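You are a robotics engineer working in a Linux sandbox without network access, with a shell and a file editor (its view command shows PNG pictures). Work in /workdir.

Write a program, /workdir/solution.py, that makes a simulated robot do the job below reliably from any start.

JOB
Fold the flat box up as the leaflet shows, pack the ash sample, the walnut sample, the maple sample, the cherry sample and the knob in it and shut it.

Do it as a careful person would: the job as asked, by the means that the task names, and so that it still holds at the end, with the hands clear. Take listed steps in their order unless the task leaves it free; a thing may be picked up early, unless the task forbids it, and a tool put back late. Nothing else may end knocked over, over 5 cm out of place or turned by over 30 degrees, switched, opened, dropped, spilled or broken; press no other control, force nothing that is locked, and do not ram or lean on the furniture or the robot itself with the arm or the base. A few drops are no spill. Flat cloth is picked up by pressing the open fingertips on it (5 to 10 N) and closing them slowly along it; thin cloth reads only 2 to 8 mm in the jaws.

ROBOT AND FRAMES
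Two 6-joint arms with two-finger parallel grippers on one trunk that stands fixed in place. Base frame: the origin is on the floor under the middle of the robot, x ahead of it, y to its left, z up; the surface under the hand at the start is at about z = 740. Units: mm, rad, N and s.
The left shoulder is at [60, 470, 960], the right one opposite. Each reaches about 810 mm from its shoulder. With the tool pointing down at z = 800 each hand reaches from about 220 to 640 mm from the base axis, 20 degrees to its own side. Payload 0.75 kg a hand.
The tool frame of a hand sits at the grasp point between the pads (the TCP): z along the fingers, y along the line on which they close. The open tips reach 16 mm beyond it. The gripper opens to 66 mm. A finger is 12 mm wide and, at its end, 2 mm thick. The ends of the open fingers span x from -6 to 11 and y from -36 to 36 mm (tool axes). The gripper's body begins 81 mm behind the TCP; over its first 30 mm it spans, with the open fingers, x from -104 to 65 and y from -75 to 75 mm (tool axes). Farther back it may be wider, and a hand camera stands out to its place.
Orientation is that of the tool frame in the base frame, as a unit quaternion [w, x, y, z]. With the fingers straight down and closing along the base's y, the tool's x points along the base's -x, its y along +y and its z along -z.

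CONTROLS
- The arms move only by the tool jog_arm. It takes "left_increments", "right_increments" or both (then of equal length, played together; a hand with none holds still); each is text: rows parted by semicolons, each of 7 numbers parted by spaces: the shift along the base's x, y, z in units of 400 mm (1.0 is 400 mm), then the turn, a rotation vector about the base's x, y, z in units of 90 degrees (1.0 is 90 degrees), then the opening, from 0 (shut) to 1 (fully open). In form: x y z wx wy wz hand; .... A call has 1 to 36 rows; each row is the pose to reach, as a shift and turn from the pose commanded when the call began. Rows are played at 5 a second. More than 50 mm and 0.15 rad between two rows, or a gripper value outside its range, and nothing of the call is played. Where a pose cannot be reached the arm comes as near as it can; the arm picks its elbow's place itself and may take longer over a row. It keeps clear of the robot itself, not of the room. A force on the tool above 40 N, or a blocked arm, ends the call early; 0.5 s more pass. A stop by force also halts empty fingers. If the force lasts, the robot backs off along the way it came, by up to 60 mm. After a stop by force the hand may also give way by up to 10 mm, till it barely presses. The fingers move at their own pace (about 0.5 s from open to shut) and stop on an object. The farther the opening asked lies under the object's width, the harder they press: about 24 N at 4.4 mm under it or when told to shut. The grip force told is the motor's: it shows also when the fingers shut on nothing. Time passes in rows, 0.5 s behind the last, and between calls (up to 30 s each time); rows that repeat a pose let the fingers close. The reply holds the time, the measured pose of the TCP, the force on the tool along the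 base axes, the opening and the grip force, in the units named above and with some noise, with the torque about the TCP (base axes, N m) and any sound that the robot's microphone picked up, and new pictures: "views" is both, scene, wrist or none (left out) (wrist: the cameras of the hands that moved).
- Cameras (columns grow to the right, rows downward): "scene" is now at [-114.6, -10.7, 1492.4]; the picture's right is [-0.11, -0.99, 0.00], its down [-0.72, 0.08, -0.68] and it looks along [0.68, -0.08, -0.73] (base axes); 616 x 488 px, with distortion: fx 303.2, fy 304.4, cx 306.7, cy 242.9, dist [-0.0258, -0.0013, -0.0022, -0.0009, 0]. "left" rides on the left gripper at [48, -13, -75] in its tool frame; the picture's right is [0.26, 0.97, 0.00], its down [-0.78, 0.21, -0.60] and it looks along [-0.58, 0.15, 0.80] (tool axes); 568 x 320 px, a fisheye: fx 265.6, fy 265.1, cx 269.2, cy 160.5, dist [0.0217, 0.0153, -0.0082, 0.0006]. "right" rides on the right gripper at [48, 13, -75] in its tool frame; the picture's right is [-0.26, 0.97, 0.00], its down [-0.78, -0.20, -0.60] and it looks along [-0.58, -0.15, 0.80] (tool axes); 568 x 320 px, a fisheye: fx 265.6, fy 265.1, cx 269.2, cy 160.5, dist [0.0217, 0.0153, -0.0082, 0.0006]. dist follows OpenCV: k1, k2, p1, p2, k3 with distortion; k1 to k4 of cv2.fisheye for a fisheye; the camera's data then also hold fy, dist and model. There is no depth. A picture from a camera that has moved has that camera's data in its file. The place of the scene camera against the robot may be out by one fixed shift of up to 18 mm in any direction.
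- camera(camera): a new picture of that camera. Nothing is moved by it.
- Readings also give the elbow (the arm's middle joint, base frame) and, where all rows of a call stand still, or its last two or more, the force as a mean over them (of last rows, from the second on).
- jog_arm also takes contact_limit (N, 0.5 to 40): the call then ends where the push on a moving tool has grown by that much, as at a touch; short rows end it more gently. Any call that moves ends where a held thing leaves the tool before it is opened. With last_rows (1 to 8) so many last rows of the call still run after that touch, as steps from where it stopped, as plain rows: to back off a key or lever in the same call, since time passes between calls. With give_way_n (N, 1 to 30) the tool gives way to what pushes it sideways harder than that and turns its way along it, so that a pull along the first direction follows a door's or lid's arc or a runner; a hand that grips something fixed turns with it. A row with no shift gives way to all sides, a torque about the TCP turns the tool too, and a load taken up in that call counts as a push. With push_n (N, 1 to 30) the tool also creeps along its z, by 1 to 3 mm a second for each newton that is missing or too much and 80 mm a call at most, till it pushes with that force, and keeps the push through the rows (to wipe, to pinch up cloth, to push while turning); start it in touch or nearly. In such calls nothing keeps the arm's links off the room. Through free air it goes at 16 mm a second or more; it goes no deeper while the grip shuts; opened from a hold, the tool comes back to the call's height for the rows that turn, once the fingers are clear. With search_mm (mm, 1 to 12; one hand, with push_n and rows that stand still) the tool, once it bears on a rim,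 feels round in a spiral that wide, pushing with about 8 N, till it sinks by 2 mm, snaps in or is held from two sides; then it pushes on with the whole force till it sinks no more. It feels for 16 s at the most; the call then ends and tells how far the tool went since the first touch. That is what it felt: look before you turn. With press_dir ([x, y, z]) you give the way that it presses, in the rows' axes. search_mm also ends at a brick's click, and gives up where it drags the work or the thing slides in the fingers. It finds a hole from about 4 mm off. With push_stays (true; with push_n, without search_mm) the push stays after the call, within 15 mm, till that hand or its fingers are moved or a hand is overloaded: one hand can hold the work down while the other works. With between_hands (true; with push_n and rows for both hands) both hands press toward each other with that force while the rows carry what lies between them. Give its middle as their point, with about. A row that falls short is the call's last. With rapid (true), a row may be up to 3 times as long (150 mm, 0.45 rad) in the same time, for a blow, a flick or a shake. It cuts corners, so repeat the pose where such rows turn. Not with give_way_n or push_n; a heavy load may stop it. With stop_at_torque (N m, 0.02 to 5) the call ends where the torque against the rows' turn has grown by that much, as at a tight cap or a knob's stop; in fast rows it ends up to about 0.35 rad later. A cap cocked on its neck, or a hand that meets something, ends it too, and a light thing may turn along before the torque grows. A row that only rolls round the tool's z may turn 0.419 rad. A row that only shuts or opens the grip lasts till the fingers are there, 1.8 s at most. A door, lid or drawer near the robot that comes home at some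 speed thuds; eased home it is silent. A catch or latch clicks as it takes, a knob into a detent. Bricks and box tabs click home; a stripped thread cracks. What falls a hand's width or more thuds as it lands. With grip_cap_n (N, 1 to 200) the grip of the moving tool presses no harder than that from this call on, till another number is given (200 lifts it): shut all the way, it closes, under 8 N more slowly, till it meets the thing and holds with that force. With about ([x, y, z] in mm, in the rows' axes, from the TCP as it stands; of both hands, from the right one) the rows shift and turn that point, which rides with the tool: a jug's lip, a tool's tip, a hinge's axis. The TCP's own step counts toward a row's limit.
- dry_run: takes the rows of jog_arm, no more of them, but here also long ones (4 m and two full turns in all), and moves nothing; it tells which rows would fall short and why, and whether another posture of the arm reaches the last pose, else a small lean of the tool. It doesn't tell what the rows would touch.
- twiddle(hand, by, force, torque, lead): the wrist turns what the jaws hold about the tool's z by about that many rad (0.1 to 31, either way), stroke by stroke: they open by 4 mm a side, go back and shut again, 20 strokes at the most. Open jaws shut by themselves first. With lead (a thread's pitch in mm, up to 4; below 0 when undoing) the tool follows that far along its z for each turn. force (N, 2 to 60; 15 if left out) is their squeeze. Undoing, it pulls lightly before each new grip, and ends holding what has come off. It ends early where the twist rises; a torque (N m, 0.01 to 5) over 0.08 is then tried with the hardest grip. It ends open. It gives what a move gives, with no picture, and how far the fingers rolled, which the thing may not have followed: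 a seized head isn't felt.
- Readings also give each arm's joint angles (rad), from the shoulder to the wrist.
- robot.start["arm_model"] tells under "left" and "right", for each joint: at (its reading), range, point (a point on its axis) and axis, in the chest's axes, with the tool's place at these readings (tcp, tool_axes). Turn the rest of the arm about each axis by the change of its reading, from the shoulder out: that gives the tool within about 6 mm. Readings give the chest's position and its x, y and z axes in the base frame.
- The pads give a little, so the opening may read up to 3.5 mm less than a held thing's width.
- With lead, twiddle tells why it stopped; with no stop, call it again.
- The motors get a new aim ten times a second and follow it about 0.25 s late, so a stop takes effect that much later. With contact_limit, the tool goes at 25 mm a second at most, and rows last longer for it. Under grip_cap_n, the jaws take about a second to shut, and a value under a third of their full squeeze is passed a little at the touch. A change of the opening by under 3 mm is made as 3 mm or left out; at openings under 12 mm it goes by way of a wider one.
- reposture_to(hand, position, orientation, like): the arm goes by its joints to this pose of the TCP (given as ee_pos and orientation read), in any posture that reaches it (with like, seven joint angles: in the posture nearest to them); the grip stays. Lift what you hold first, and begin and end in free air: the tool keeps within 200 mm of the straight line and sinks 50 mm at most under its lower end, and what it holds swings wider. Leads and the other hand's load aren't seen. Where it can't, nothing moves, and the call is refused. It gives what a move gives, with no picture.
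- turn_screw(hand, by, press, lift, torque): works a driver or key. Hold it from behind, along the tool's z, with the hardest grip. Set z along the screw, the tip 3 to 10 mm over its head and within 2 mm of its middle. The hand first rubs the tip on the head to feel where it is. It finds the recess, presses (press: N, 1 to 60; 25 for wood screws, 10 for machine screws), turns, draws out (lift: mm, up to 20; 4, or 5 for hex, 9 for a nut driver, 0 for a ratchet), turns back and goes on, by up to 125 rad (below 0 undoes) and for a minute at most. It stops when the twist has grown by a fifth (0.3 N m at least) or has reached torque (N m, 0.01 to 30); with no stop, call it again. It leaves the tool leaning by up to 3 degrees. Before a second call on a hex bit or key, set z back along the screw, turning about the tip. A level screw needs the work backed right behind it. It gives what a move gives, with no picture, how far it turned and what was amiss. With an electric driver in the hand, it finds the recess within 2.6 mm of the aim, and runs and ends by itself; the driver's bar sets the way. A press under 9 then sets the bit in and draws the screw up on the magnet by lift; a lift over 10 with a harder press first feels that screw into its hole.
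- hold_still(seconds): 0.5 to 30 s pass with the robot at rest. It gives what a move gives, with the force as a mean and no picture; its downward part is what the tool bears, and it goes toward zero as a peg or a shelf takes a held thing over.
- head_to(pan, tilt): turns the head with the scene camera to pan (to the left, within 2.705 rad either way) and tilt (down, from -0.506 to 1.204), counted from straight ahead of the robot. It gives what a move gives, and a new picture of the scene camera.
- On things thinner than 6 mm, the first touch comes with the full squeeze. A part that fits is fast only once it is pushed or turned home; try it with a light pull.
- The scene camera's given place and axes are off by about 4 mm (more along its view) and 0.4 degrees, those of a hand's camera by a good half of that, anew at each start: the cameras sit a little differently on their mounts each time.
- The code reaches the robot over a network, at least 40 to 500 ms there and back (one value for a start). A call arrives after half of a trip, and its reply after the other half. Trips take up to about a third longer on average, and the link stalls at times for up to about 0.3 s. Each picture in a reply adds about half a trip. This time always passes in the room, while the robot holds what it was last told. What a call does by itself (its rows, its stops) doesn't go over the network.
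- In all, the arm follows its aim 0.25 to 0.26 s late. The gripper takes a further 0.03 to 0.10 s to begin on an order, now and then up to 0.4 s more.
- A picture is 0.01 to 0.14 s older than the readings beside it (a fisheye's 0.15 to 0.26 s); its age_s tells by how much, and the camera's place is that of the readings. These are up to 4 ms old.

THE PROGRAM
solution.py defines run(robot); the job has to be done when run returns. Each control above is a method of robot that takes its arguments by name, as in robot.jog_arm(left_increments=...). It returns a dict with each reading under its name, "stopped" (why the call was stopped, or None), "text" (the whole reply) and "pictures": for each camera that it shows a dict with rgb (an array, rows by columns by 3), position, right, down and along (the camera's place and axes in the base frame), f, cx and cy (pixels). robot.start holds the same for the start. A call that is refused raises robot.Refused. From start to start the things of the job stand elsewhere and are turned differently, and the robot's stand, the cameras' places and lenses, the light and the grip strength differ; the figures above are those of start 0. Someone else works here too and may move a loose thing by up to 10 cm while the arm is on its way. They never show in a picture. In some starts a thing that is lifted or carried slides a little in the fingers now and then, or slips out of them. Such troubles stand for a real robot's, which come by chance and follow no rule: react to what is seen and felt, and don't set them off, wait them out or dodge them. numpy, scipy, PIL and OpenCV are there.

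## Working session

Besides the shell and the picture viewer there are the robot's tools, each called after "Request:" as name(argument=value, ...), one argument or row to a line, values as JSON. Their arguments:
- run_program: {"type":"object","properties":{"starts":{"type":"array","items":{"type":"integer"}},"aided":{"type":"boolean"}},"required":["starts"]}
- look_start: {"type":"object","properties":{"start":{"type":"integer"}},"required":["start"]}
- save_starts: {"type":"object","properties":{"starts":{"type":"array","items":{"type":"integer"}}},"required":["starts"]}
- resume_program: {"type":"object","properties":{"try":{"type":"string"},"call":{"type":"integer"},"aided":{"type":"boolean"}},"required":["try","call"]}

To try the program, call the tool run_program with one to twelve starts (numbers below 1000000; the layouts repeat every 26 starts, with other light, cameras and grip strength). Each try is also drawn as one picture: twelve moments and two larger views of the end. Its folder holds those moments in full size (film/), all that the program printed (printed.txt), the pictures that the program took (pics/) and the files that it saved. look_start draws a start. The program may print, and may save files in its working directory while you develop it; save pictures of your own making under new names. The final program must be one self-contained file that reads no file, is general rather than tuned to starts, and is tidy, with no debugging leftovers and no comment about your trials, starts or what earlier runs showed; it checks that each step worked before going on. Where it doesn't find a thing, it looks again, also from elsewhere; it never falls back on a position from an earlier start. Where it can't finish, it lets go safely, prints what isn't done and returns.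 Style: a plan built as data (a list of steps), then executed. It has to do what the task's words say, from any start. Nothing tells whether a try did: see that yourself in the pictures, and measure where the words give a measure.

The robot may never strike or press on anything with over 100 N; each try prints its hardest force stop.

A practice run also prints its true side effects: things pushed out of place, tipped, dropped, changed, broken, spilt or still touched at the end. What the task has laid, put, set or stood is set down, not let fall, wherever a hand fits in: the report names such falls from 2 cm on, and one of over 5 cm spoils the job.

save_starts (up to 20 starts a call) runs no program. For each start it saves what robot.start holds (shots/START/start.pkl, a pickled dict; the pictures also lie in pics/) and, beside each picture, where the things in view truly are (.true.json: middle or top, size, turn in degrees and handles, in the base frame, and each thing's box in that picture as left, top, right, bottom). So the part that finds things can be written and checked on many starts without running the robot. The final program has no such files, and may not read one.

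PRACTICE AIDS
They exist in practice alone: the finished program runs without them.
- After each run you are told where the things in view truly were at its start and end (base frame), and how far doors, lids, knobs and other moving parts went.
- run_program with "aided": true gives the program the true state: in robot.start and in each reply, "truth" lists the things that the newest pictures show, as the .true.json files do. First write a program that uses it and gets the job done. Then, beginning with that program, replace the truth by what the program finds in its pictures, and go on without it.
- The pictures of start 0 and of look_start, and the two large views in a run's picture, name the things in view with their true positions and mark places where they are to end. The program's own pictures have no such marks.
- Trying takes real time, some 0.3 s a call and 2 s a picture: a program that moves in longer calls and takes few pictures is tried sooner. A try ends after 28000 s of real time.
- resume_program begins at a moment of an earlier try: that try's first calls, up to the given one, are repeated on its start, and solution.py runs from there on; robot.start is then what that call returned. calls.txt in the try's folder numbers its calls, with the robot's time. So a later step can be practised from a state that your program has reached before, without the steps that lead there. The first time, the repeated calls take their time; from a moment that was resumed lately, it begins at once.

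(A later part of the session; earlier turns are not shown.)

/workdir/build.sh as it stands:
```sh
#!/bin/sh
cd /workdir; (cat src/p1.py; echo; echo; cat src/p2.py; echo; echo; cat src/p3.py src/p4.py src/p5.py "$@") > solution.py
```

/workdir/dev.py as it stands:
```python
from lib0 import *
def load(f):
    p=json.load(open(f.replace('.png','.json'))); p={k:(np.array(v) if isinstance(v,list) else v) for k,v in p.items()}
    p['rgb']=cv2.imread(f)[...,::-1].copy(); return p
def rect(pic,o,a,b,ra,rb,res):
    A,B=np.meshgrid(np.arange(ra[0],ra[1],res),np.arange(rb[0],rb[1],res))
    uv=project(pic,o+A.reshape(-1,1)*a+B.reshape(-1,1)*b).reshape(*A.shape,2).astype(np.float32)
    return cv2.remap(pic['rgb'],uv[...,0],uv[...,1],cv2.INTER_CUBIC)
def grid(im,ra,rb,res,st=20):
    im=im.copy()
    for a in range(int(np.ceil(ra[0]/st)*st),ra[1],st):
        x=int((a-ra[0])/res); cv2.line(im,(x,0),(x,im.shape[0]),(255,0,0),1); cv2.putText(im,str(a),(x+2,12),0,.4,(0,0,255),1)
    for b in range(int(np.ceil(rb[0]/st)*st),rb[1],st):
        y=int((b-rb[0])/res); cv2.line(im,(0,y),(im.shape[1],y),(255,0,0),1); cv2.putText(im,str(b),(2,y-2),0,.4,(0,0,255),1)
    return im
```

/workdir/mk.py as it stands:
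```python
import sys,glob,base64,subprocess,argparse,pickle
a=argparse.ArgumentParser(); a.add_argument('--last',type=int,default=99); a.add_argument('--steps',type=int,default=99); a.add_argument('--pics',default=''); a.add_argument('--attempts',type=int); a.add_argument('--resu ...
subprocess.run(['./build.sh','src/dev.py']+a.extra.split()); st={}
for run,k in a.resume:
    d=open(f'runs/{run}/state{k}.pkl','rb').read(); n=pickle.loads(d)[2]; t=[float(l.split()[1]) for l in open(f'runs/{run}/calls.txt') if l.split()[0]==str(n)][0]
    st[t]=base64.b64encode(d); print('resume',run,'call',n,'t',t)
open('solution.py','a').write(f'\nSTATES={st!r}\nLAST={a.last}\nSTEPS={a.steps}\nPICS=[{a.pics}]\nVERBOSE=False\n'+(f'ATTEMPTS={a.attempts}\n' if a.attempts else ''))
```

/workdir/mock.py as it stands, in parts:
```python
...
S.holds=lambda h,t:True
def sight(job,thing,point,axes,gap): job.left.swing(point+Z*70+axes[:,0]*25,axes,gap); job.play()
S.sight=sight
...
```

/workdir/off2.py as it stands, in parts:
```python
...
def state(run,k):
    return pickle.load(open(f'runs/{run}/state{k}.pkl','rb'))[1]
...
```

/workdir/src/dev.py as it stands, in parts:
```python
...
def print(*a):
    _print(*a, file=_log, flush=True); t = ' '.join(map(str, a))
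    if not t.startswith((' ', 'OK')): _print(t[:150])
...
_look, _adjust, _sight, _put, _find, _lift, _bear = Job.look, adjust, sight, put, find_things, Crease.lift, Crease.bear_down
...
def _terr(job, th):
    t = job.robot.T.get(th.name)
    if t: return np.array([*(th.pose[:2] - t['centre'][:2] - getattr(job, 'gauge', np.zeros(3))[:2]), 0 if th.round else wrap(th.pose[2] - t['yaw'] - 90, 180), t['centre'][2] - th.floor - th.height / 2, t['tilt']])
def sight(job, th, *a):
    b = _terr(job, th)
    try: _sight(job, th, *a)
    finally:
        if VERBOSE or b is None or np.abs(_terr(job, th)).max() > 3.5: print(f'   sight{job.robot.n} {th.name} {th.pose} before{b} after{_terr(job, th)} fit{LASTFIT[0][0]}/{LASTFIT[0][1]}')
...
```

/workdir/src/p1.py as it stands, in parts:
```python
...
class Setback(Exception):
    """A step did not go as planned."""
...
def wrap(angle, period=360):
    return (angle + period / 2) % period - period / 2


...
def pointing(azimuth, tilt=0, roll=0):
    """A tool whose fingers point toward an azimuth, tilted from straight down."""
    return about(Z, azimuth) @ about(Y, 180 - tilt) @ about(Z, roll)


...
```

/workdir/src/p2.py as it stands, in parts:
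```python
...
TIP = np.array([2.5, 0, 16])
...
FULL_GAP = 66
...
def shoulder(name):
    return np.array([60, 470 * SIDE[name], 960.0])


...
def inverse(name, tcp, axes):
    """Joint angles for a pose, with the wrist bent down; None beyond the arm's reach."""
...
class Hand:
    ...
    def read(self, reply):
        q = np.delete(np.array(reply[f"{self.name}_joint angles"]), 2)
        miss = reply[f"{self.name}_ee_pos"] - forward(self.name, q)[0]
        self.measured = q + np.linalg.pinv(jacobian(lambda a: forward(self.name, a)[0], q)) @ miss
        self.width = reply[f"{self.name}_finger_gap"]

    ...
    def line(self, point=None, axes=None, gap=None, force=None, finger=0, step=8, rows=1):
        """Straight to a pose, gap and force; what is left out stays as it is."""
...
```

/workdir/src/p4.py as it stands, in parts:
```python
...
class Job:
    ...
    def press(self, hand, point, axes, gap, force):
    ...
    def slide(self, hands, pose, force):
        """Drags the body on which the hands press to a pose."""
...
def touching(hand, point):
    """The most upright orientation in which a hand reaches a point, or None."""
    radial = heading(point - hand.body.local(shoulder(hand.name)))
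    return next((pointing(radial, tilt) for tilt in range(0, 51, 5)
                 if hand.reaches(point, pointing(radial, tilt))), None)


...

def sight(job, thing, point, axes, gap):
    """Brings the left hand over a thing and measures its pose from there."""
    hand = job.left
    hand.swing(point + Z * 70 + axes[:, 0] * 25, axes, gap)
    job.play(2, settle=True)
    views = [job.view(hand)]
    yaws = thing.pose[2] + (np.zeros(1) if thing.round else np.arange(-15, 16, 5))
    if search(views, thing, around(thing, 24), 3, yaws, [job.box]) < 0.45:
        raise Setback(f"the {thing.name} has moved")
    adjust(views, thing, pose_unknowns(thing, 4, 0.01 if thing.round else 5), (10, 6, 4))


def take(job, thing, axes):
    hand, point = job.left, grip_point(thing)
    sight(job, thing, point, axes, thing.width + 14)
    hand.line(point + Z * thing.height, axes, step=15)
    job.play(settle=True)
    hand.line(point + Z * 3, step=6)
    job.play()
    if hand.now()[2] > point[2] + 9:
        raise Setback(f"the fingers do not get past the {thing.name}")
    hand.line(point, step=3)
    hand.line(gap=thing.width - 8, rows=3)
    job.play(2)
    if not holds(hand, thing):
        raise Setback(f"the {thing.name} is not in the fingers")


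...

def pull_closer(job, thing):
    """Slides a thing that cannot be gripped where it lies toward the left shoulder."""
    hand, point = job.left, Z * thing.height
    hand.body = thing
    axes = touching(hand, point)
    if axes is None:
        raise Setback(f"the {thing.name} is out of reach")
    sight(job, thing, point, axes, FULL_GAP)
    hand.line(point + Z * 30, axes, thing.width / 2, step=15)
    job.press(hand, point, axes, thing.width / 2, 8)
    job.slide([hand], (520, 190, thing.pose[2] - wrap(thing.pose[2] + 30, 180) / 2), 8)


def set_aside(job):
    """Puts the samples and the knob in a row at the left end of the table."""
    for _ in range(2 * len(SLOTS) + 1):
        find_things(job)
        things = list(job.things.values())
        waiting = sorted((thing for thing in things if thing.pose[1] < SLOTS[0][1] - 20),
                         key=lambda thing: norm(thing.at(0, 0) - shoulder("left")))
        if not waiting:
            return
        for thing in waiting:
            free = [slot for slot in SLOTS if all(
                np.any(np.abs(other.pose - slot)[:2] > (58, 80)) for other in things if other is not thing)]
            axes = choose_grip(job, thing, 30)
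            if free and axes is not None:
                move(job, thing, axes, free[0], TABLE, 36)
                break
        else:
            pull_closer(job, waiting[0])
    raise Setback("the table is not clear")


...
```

Request:
resume_program(
  try="045_start19",
  call=336,
  aided=true,
)

```text
start 19: the program ran to its end; ended at 800 s after 35 calls; force stops 0; side effects: sample box is still touched; picture: runs/048_start19/film.png
truly, at the start (base frame, mm): flat box middle [498.0, -255.0, 741.0], turned -156.0 degrees; ash sample middle [307.0, -45.0, 749.0], turned -91.0 degrees; flat box inside top [498.0, -256.0, 743.0], turned -156.0 degrees; walnut sample middle [453.0, 15.0, 749.0], turned -62.0 degrees; maple sample middle [571.0, 35.0, 749.0], turned -51.0 degrees; cherry sample middle [319.0, 51.0, 749.0], turned -97.0 degrees; knob middle [576.0, 156.0, 754.0], turned -91.0 degrees; flat box right front ear middle [343.0, -195.0, 741.0], turned to -0.0 degrees (shut 90.0, open 0.0); flat box front wall middle [450.0, -147.0, 741.0], turned to -0.0 degrees (shut 90.0, open 0.0); flat box right side middle [391.0, -302.0, 741.0], turned to 0.0 degrees (shut 90.0, open 0.0); flat box wall top middle [438.0, -121.0, 741.0], turned to -0.0 degrees (shut 90.0, open 0.0); flat box inner wall middle [427.0, -95.0, 741.0], turned to -0.0 degrees (shut 90.0, open 0.0); flat box left front ear middle [557.0, -100.0, 741.0], turned to -0.0 degrees (shut 90.0, open 0.0); flat box right back ear middle [439.0, -409.0, 741.0], turned to 0.0 degrees (shut 90.0, open 0.0); flat box left side middle [605.0, -207.0, 741.0], turned to 0.0 degrees (shut 90.0, open 0.0); flat box back wall middle [546.0, -362.0, 741.0], turned to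 -0.0 degrees (shut 90.0, open 0.0)
truly, at the end (base frame, mm): flat box middle [417.0, 35.0, 741.0], turned 179.0 degrees; ash sample middle [403.0, 305.0, 749.0], turned 180.0 degrees; flat box inside top [417.0, 33.0, 743.0], turned 179.0 degrees; walnut sample middle [472.0, 306.0, 749.0], turned -180.0 degrees; maple sample middle [609.0, 300.0, 749.0], turned 179.0 degrees; cherry sample middle [332.0, 306.0, 749.0], turned 180.0 degrees; knob middle [542.0, 295.0, 754.0], turned -153.0 degrees; flat box wall top middle [419.0, 123.0, 793.0], turned to 89.4 degrees (shut 90.0, open 0.0); flat box back wall middle [415.0, -82.0, 741.0], turned to 0.0 degrees (shut 90.0, open 0.0); flat box right back ear middle [353.0, -52.0, 767.0], turned to 91.5 degrees (shut 90.0, open 0.0); flat box left back ear middle [479.0, -54.0, 767.0], turned to 91.5 degrees (shut 90.0, open 0.0); flat box inner wall middle [419.0, 119.0, 767.0], turned to 89.8 degrees (shut 90.0, open 0.0); flat box front wall middle [419.0, 127.0, 767.0], turned to 89.4 degrees (shut 90.0, open 0.0); flat box right side middle [326.0, 36.0, 767.0], turned to 90.4 degrees (shut 90.0, open 0.0); flat box left front ear middle [481.0, 122.0, 767.0], turned to 89.6 degrees (shut 90.0, open 0.0); flat box right front ear middle [357.0, 124.0, 767.0], turned to 89.6 degrees (shut 90.0, open 0.0)
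truly, parts that move: flat box right front ear turns from 90 (shut) to 0 (open) degrees: -0 at the start, -0 to 95.6 on the way, 89.6 at the end; flat box front wall turns from 90 (shut) to 0 (open) degrees: -0 at the start, -0 to 90.7 on the way, 89.4 at the end; flat box right side turns from 90 (shut) to 0 (open) degrees: 0 at the start, 0 to 90.5 on the way, 90.4 at the end; flat box wall top turns from 90 (shut) to 0 (open) degrees: -0 at the start, -0 to 98.2 on the way, 89.4 at the end; flat box inner wall turns from 90 (shut) to 0 (open) degrees: -0 at the start, -0 to 109.5 on the way, 89.8 at the end; flat box left front ear turns from 90 (shut) to 0 (open) degrees: -0 at the start, -0 to 95.3 on the way, 89.6 at the end; flat box right back ear turns from 90 (shut) to 0 (open) degrees: 0 at the start, 0 to 91.5 on the way, 91.5 at the end; flat box left side turns from 90 (shut) to 0 (open) degrees: 0 at the start, 0 to 86.1 on the way, 86.1 at the end
```

Request:
resume_program(
  try="045_start5",
  call=368,
  aided=true,
)

```text
start 5: the program ran to its end; ended at 800 s after 63 calls; force stops 0; side effects: sample box is still touched; picture: runs/049_start5/film.png
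truly, at the start (base frame, mm): flat box middle [391.0, -219.0, 741.0], turned 151.0 degrees; ash sample middle [309.0, 2.0, 749.0], turned -69.0 degrees; flat box inside top [391.0, -221.0, 743.0], turned 151.0 degrees; walnut sample middle [409.0, 50.0, 749.0], turned -97.0 degrees; maple sample middle [551.0, -8.0, 749.0], turned -126.0 degrees; cherry sample middle [414.0, 144.0, 749.0], turned -70.0 degrees; knob middle [558.0, 159.0, 754.0], turned -91.0 degrees; flat box right front ear middle [347.0, -59.0, 741.0], turned to -0.0 degrees (shut 90.0, open 0.0); flat box right side middle [289.0, -162.0, 741.0], turned to 0.0 degrees (shut 90.0, open 0.0); flat box inner wall middle [477.0, -67.0, 741.0], turned to -0.0 degrees (shut 90.0, open 0.0); flat box right back ear middle [232.0, -263.0, 741.0], turned to 0.0 degrees (shut 90.0, open 0.0); flat box wall top middle [463.0, -92.0, 741.0], turned to -0.0 degrees (shut 90.0, open 0.0); flat box front wall middle [449.0, -117.0, 741.0], turned to -0.0 degrees (shut 90.0, open 0.0); flat box back wall middle [334.0, -321.0, 741.0], turned to -0.0 degrees (shut 90.0, open 0.0); flat box right lid wing middle [184.0, -369.0, 741.0], turned to 0.0 degrees (shut 90.0, open 0.0); flat box left side middle [494.0, -277.0, 741.0], turned to 0.0 degrees (shut 90.0, open 0.0)
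truly, at the end (base frame, mm): flat box middle [410.0, 33.0, 741.0], turned 180.0 degrees; ash sample middle [398.0, 305.0, 749.0], turned 180.0 degrees; flat box inside top [410.0, 32.0, 743.0], turned 180.0 degrees; walnut sample middle [466.0, 306.0, 749.0], turned 179.0 degrees; maple sample middle [602.0, 303.0, 749.0], turned 180.0 degrees; cherry sample middle [330.0, 308.0, 749.0], turned 180.0 degrees; knob middle [535.0, 299.0, 754.0], turned -150.0 degrees; flat box wall top middle [410.0, 122.0, 793.0], turned to 87.3 degrees (shut 90.0, open 0.0); flat box back wall middle [409.0, -84.0, 741.0], turned to 0.0 degrees (shut 90.0, open 0.0); flat box left back ear middle [472.0, -55.0, 767.0], turned to 90.8 degrees (shut 90.0, open 0.0); flat box right back ear middle [346.0, -54.0, 767.0], turned to 90.5 degrees (shut 90.0, open 0.0); flat box inner wall middle [410.0, 118.0, 768.0], turned to 91.9 degrees (shut 90.0, open 0.0); flat box front wall middle [410.0, 125.0, 767.0], turned to 89.4 degrees (shut 90.0, open 0.0); flat box right front ear middle [348.0, 122.0, 767.0], turned to 89.6 degrees (shut 90.0, open 0.0); flat box left front ear middle [472.0, 122.0, 767.0], turned to 89.6 degrees (shut 90.0, open 0.0); flat box left side middle [501.0, 33.0, 767.0], turned to 90.1 degrees (shut 90.0, open 0.0)
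truly, parts that move: flat box right front ear turns from 90 (shut) to 0 (open) degrees: -0 at the start, -0 to 103.3 on the way, 89.6 at the end; flat box right side turns from 90 (shut) to 0 (open) degrees: 0 at the start, 0 to 82.6 on the way, 82.6 at the end; flat box inner wall turns from 90 (shut) to 0 (open) degrees: -0 at the start, -1.2 to 109.3 on the way, 91.9 at the end; flat box right back ear turns from 90 (shut) to 0 (open) degrees: 0 at the start, 0 to 90.5 on the way, 90.5 at the end; flat box wall top turns from 90 (shut) to 0 (open) degrees: -0 at the start, -0 to 98.2 on the way, 87.3 at the end; flat box front wall turns from 90 (shut) to 0 (open) degrees: -0 at the start, -0 to 90.8 on the way, 89.4 at the end; flat box back wall turns from 90 (shut) to 0 (open) degrees: -0 at the start, -0 to -0 on the way, 0 at the end; flat box right lid wing turns from 90 (shut) to 0 (open) degrees: 0 at the start, 0 to 0 on the way, 0 at the end
```

```bash
cd /workdir; for r in $(ls -d runs/* | tail -2); do echo $r; cut -c1-150 $r/log.txt | sed 's/r\[ *[-0-9. ]*\] d\[[-0-9. ]*\] g0//'; done
```

```text
runs/048_start19
      337 l[  3.2 200.2 127.9] d[3.2 2.6 2.5] g66 nbe=92 fbe=92 iw=5 ns=86 fs=86 wt=29 fw=47 nfe=92 ffe=92 [416.9  34.6  -1. ]
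      340 l[ -2.3 200.3  65.9] d[-2.3  2.6  0.5] g66  
      342 l[-2.8 69.6 46.9] d[-2.8 -5.4 -0.5] g50 iw=17 ns=88 wt=82 fw=91 nfe=96 ffe=95 
      343 l[-2.5 74.6 23.8] d[-2.5 -3.9 -0.8] g51 iw=30 ns=90 wt=98 nfe=93 ffe=93 
      344 l[-2.3 80.7 12.2] d[-2.3 -4.5 -1.8] g51 iw=45 
      345 l[-3.5 73.6  6.3] d[-3.5  0.6 -4.7] g39 nfe=91 ffe=91 
   STOP 346 stopped in row 3 (left hand): the held thing left the tool; the commanded pose is now the measured one
      347 l[-3.4 77.3  4.3] d[-3.4  0.3 -4.7] g32 iw=56 wt=97 fw=89 
      348 l[-2.9 80.2  4.1] d[-2.9 -0.8 -2.9] g25 iw=66 wt=94 
      349 l[-3.2 84.1  4.1] d[-3.2 -0.9 -1.9] g18 iw=92 wt=77 
      350 l[-2.5 88.   4.4] d[-2.5  0.3 -1.6] g8 iw=110 wt=71 
      351 l[-2.5 88.   4.4] d[-2.5  0.3 -1.6] g8  
      352 l[ 1.4 66.6 14.2] d[ 1.4 -5.4  6.2] g60  
      353 l[-1.5 67.2 82.7] d[-1.5 -4.8  4.7] g60  
OK 9 roll the inner wall over the ears call 353 t 768.2 cpu 0 nbe=92 fbe=92 iw=109 ns=90 fs=86 wt=70 fw=90 nfe=90 ffe=90
      354 l[-1.  83.1 80.5] d[-1.  -5.9  6.5] g35  
   look356 l [414.4  38.3  -1.1] err[-0.3  0.1 -0.1] fit[212  33]/[3 2] nfe 95/90 fs 92/86
      357 l[-3.1 87.2 24.3] d[-3.1 -1.8  0.3] g35  
      358 l[-1.5 91.7 14.3] d[-1.5  2.7 -1.7] g35  
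      359 l[-0.7 89.6 14.2] d[-0.7  0.6 -1.8] g9  
      360 l[-0.5 89.3 13.9] d[ 0.2 -0.3 -0.3] g9 fw=90 
      361 l[-0.6 89.  13.3] d[-0.1 -0.3 -0.6] g9 iw=104 wt=76 
   >> 362 heard: click, click
      362 l[-0.3 88.7 12.3] d[ 0.3 -0.3 -0.9] g9 iw=101 wt=80 
      363 l[ 4.3 86.5 13.7] d[ 4.6 -2.2  1.4] g35  
      364 l[ 3.7 86.9 81.3] d[ 4.  -1.8 -1. ] g35  
      365 l[ 4.2 87.5 87.7] d[ 4.2  1.5 -1.3] g66  
   look367 l [414.4  39.   -1.1] err[-0.3  0.8 -0.1] fit[217  94]/[0 1] wt 72/80 iw 108/100 nfe 95/90 fs 92/86
      368 l[ 2.3 88.7 69.4] d[2.3 2.7 3.4] g66  
      369 l[-1.3 85.  57.4] d[-1.3 -1.  -0.6] g66  
      370 l[-0.1 85.1 53.9] d[-0.1 -0.9 -0.1] g65 iw=90 wt=89 
      371 l[-0.5 83.1 93.1] d[-0.4 -2.  -0.9] g66  
OK 10 lock the tabs call 371 t 800.2 cpu 0 iw=90 wt=89
runs/049_start5
      369 l[ -1.4 170.7  45.6] d[-1.4  0.2 -1.2] g66 fbe=91 nfe=95 nbe=90 fs=85 ns=78 ffe=93 [409.2  34.4  -0.1]
      372 l[  0.7 169.2  14.5] d[ 0.7 -1.3  0.8] g66  
      373 l[ -0.6 169.9   5.1] d[-0.6 -0.6 -0.7] g66  
      374 l[ -1.4 165.4   1.5] d[-1.4 -0.1 -0.2] g66   
      375 l[ -1.4 165.5   2.2] d[-1.4  0.1 -1.9] g66   
      376 l[ -1.5 165.3   4.9] d[-1.5  0.2 -3.9] g66  fw=2 
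      377 l[ -1.2 165.   11.3] d[-1.2  0.8 -2.9] g66  wt=3 iw=2 
      378 l[ -1.4 163.6  19.2] d[-1.4  1.9 -3. ] g66  fw=4 wt=6 iw=6 
      379 l[ -1.1 161.2  26.9] d[-1.1  3.1 -2.9] g66  wt=11 iw=10 
      380 l[ -1.1 157.2  34.3] d[-1.1  3.9 -2.4] g66  wt=15 iw=15 
      381 l[ -1.2 149.8  40.7] d[-1.2  2.3 -1.9] g66  fw=-0 wt=32 
      382 l[ -1.5 139.9  48.8] d[-1.5 -0.9  1.1] g66  wt=45 
      383 l[  0.7 174.8   2.9] d[ 0.7  0.7 -0.4] g66  wt=18 iw=-1 
   lift383 squeeze 7 rest 15 hinge [  0.  145.1   1.1] fbe=91 nfe=95 nbe=90 fs=85 ns=78 ffe=93 wt=18
      384 l[ -4.4 161.6   2. ] d[-4.4 -2.8 -1.3] g66  wt=16 
      385 l[ -3.8 159.5   9.1] d[-3.8 -2.2 -1.9] g66  wt=22 iw=2 
      386 l[ -3.6 155.2  18. ] d[-3.6 -2.  -1.3] g66  wt=29 iw=5 
      387 l[ -6.6 139.   26.2] d[ -6.6 -12.3  -0.6] g66  fw=4 wt=41 iw=10 
      388 l[ -6.5 135.8  31.4] d[-6.5 -8.5 -1.6] g66  fw=8 
      389 l[ -5.6 118.6  64. ] d[-5.6 -4.2 -3.2] g66  fw=29 wt=37 iw=8 
      390 l[-2.9 90.  87.9] d[-2.9 -1.6 -1.4] g51  fw=55 
      391 l[-2.6 52.7 89. ] d[-2.6 -2.5 -0.9] g30  fw=88 wt=34 iw=7 
      392 l[-3.3 34.6 65.9] d[-3.3 -2.5 -0.3] g30  nfe=103 fw=91 ffe=96 wt=62 iw=12 
      393 l[ -0.5 147.3 132.3] d[-0.5  2.5 -2.4] g30  ns=83 fw=48 ffe=93 wt=30 iw=2 
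   look395 l [412.5  37.1  -0.2] err[-0.1  0.4 -0.1] fit[206  41]/[4 2] fw 48/48 wt 25/30 iw 9/2 nfe 95/103
OK 8 raise the front wall call 395 t 737.9 cpu 2 nfe=103 ns=83 fw=48 wt=30
      396 l[  1.4 198.7 124.4] d[ 1.4  1.1 -1. ] g66 nfe=95 
   look398 l [412.5  36.6  -0.3] err[-0.  -0.  -0.2] fit[211   7]/[5 2] wt 25/30 iw 8/2
      399 l[  1.1 198.6  65.8] d[1.1 1.  0.5] g66  
      401 l[-4.5 73.9 47.2] d[-4.5 -1.  -0.1] g50 nfe=99 fs=88 fw=91 ffe=97 wt=80 iw=19 
      402 l[-3.1 76.6 24.2] d[-3.1 -1.8 -0.4] g51 nfe=93 fs=90 ffe=93 wt=98 iw=30 
      403 l[-3.  81.9 13.3] d[-3.  -3.3 -0.7] g51 iw=45 
      404 l[-6.6 73.2  4.5] d[-6.6  0.2 -6.5] g41 nfe=90 fw=88 ffe=90 wt=96 
      405 l[-5.5 77.1  1.8] d[-5.5  0.1 -7.2] g33 iw=56 
      406 l[-5.8 80.1  1.7] d[-5.8 -0.9 -5.3] g25 wt=93 iw=68 
      407 l[-5.6 82.9  1.6] d[-5.6 -2.1 -4.4] g19 wt=79 iw=89 
      408 l[-5.3 87.8  1.8] d[-5.3  0.1 -4.2] g8 fw=90 wt=71 iw=109 
      409 l[-5.3 87.9  1.8] d[-5.3  0.2 -4.2] g8  
      410 l[-1.8 71.9  7.1] d[-1.8 -0.1 -0.9] g60  
      411 l[-2.8 72.2 73.5] d[-2.8  0.2 -4.5] g60  
OK 9 roll the inner wall over the ears call 411 t 770.3 cpu 0 nfe=90 fs=90 fw=90 ffe=90 wt=70 iw=108
      412 l[-2.  89.3 72.6] d[-2.   0.3 -1.4] g35  
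   look414 l [411.4  36.4  -0.2] err[-1.5  0.1  0. ] fit[164  29]/[5 0] nfe 95/90
      415 l[-0.7 87.8 24.8] d[-0.7 -1.2  0.8] g35  
      416 l[-0.5 87.3 15.1] d[-0.5 -1.7 -0.9] g35  
      417 l[-2.9 88.5 13.6] d[-2.9 -0.5 -2.4] g9  
      418 l[-2.9 88.4 13.5] d[ 0.  -0.1 -0.1] g9  
      419 l[-2.9 88.3 13.5] d[ 0.  -0.1 -0. ] g9  
      420 l[-2.9 88.3 13.3] d[-0.  -0.  -0.2] g9  
      421 l[-2.9 88.3 13.1] d[-0.   0.  -0.2] g9 wt=74 iw=106 
   >> 422 heard: click, click
      422 l[-2.7 88.3 12.6] d[ 0.2 -0.  -0.5] g9 wt=80 iw=101 
      423 l[-2.7 89.3 11.7] d[ 0.   1.  -0.9] g35  
      424 l[-3.8 89.7 79.5] d[-1.1  1.5 -3.1] g35  
      425 l[ 1.6 87.6 87.1] d[ 1.6  1.6 -1.9] g66  
   look427 l [412.4  36.6  -0.2] err[-0.4  0.6 -0. ] fit[197  92]/[4 4] wt 72/79 iw 108/100 ns 90/83 nfe 95/90
      428 l[ 0.8 86.5 68.6] d[0.8 0.5 2.6] g66  
      429 l[ 0.7 86.7 58.5] d[0.7 0.7 0.5] g66  
      430 l[ 0.5 86.7 53.2] d[ 0.5  0.7 -0.8] g66 wt=87 iw=92 
      431 l[-1.1 89.  90.2] d[-1.6  2.3 -3.8] g66  
OK 10 lock the tabs call 431 t 800.3 cpu 0 wt=87 iw=92
```

```bash
cd /workdir; cat > /tmp/r.py <<'E'
import sys; sys.path.insert(0,'/workdir')
from off2 import *
for d in range(660,780,10):
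    out=[]
    for tilt in range(20,66,5):
        ax=pointing(-45,tilt); q=inverse('left',np.array([60+d*.7071,470-d*.7071,760])-ax@TIP,ax)
        if q is not None and q[1]<1.22 and q[4]>0.1: out.append(f'{tilt}:{q[1]:.2f},{q[2]:.2f},{q[4]:.2f}')
    print(d,' '.join(out))
for r in (0,5,8,12,18,19):
    st=state(f'045_start{r}',0); print(r,(st['objects'][1]['errors'][:6]*100).round(1),st['objects'][1]['errors'][6:9],(st['objects'][2]['errors'][:6]*100).round(1))
E
python3 /tmp/r.py
```

```text
660 20:1.13,0.67,0.99 25:1.04,0.88,0.78 30:0.99,1.03,0.61 35:0.95,1.15,0.44 40:0.92,1.25,0.28 45:0.90,1.33,0.12 55:0.91,1.45,0.18 60:0.92,1.49,0.32 65
670 20:1.22,0.51,1.07 25:1.10,0.77,0.84 30:1.03,0.94,0.65 35:0.98,1.07,0.48 40:0.95,1.18,0.31 45:0.93,1.27,0.16 55:0.93,1.39,0.14 60:0.94,1.44,0.29 65
680 25:1.16,0.64,0.91 30:1.08,0.84,0.70 35:1.02,0.99,0.52 40:0.99,1.11,0.35 45:0.96,1.20,0.19 55:0.96,1.34,0.11 60:0.97,1.38,0.26 65:0.99,1.41,0.40
690 30:1.13,0.73,0.76 35:1.06,0.90,0.57 40:1.02,1.03,0.39 45:1.00,1.13,0.23 60:0.99,1.32,0.22 65:1.01,1.36,0.36
700 30:1.20,0.59,0.83 35:1.12,0.80,0.62 40:1.06,0.94,0.44 45:1.03,1.05,0.27 50:1.02,1.14,0.11 60:1.02,1.26,0.19 65:1.04,1.30,0.33
710 35:1.18,0.67,0.68 40:1.11,0.85,0.49 45:1.07,0.97,0.31 50:1.05,1.07,0.15 60:1.05,1.19,0.15 65:1.07,1.23,0.29
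720 40:1.17,0.73,0.54 45:1.12,0.88,0.36 50:1.09,0.98,0.19 60:1.08,1.12,0.11 65:1.10,1.16,0.25
730 45:1.17,0.77,0.42 50:1.13,0.89,0.24 65:1.13,1.09,0.21
740 50:1.18,0.79,0.30 55:1.16,0.89,0.13 65:1.16,1.01,0.17
750 55:1.21,0.79,0.18 65:1.20,0.93,0.12
760 
770 
0 [ 2.2  0.  -0.1 -7.1  0.3  0.2] [-0.7 -1.4 -2.2] [ 0.9 -0.4  0.7 -3.4 -0.1  5. ]
5 [ 0.1  0.   0.6 -1.6 -1.2 -1.3] [-0.1  0.7 -0.3] [-0.4 -0.3  1.   1.6 -2.3  2.8]
8 [ 0.9 -0.9  0.2 -1.  -2.  -5. ] [-5.   2.5 -1.4] [-0.3 -0.5 -0.5  3.1  3.6 -1.2]
12 [-1.1 -0.  -0.6  4.8 -2.4 -1.3] [-2.   3.5  2.3] [ 1.7 -0.   0.4 -7.9  1.4 -4.8]
18 [-1.2 -0.3 -0.8  3.7  5.4 -2.4] [ 7.7  1.1 -2.8] [ 1.3 -0.4  0.9 -3.9 -2.   1.5]
19 [ 0.4  0.4  0.4 -2.6  2.6 -2.4] [1.8 3.1 1.7] [ 0.6  0.1  0.1 -1.1  1.6  1.8]
```

```bash
cd /workdir && python3 - <<'E'
s=open('src/p4.py').read()
old=s[s.index("def pull_closer"):s.index("def set_aside")]
s=s.replace(old,'''def pull_closer(job, thing):
    """Slides a thing that cannot be gripped where it lies toward the left shoulder."""
    point, yaw = Z * thing.height, thing.pose[2]
    for hand, pose in ((job.left, (520, 190, yaw - wrap(yaw + 30, 180) / 2)), (job.right, (515, 45, yaw))):
        hand.body = thing
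        axes = touching(hand, point)
        if axes is not None:
            sight(job, hand, point, axes, FULL_GAP)
            hand.line(point + Z * 30, axes, thing.width / 2, step=15)
            job.press(hand, point, axes, thing.width / 2, 8)
            job.slide([hand], pose, 8)
            return
    raise Setback(f"the {thing.name} is out of reach")


''')
s=s.replace('''def sight(job, thing, point, axes, gap):
    """Brings the left hand over a thing and measures its pose from there."""
    hand = job.left
''','''def sight(job, hand, point, axes, gap):
    """Brings a hand over its thing and measures the thing's pose from there."""
    thing = hand.body
''')
s=s.replace("sight(job, thing, point, axes, thing.width + 14)","sight(job, hand, point, axes, thing.width + 14)")
s=s.replace("for tilt in range(0, 51, 5)\n","for tilt in range(0, 53, 2)\n")
open('src/p4.py','w').write(s)
s=open('src/dev.py').read()
s=s.replace("def sight(job, th, *a):\n    b = _terr(job, th)\n    try: _sight(job, th, *a)","def sight(job, hand, *a):\n    th = hand.body; b = _terr(job, th)\n    try: _sight(job, hand, *a)")
open('src/dev.py','w').write(s)
s=open('mock.py').read()
s=s.replace("def sight(job,thing,point,axes,gap): job.left.swing","def sight(job,hand,point,axes,gap): hand.swing")
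open('mock.py','w').write(s)
E
./build.sh; python3 mock.py start 2>&1 | grep -c PULL;  python3 mock.py start 2>&1 | grep -i "setback\|error\|few"; python3 mock.py fold 0 0 0 | cut -c1-100 | tail -15; python3 mk.py --attempts 2
```

```text
15
fold the near front ea 433 swing-box=41.27(near side) swing-z=90.14 swing-thing=103.58(0) room=51.43
raise the front wall   484 swing-box=19.78(near front ear) swing-z=44.9 swing-thing=26.9(0) room=36.
roll the inner wall ov 514 swing-box=35.22(far tab) swing-z=123.49 swing-thing=105.38(1) room=45.41 
lock the tabs          525 swing-box=22.31(inner wall) swing-z=77.1 swing-thing=98.44(0) room=53.54 
fold the far wing      605 swing-box=39.38(near side) swing-z=45.21 swing-thing=95.46(0) room=22.66 
fold the near wing     675 swing-box=31.09(far wing) swing-z=44.9 swing-thing=112.56(0) room=17.45 -
fold the flap          742 swing-box=41.9(flap) swing-z=44.9 swing-thing=112.5(0) room=46.34 -x=-533
lift the lid           782 swing-box=20.26(flap) swing-z=60.24 swing-thing=80.14(0) room=52.3 -x=-51
raise the back wall    803 swing-box=67.82(flap) swing-z=59.86 swing-thing=518.95(0) room=24.62 -x=-
pack the ash sample    835 swing-box=35.85(near wing) swing-z=77.0 swing-thing=59.0(0) room=228.56 -
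pack the walnut sample 860 swing-box=50.72(near side) swing-z=77.0 swing-thing=55.0(1) room=228.55 -
pack the maple sample  887 swing-box=46.83(wall top) swing-z=77.0 swing-thing=55.0(1) room=233.03 -x
pack the cherry sample 913 swing-box=51.22(far side) swing-z=77.0 swing-thing=59.0(0) room=233.02 -x
pack the knob          938 swing-box=48.05(wall top) swing-z=82.0 swing-thing=60.0(1) room=308.91 -x
shut the lid           998 swing-box=-1.34(flap) swing-z=91.41 swing-thing=70.41(0) room=61.16 -x=-5
```

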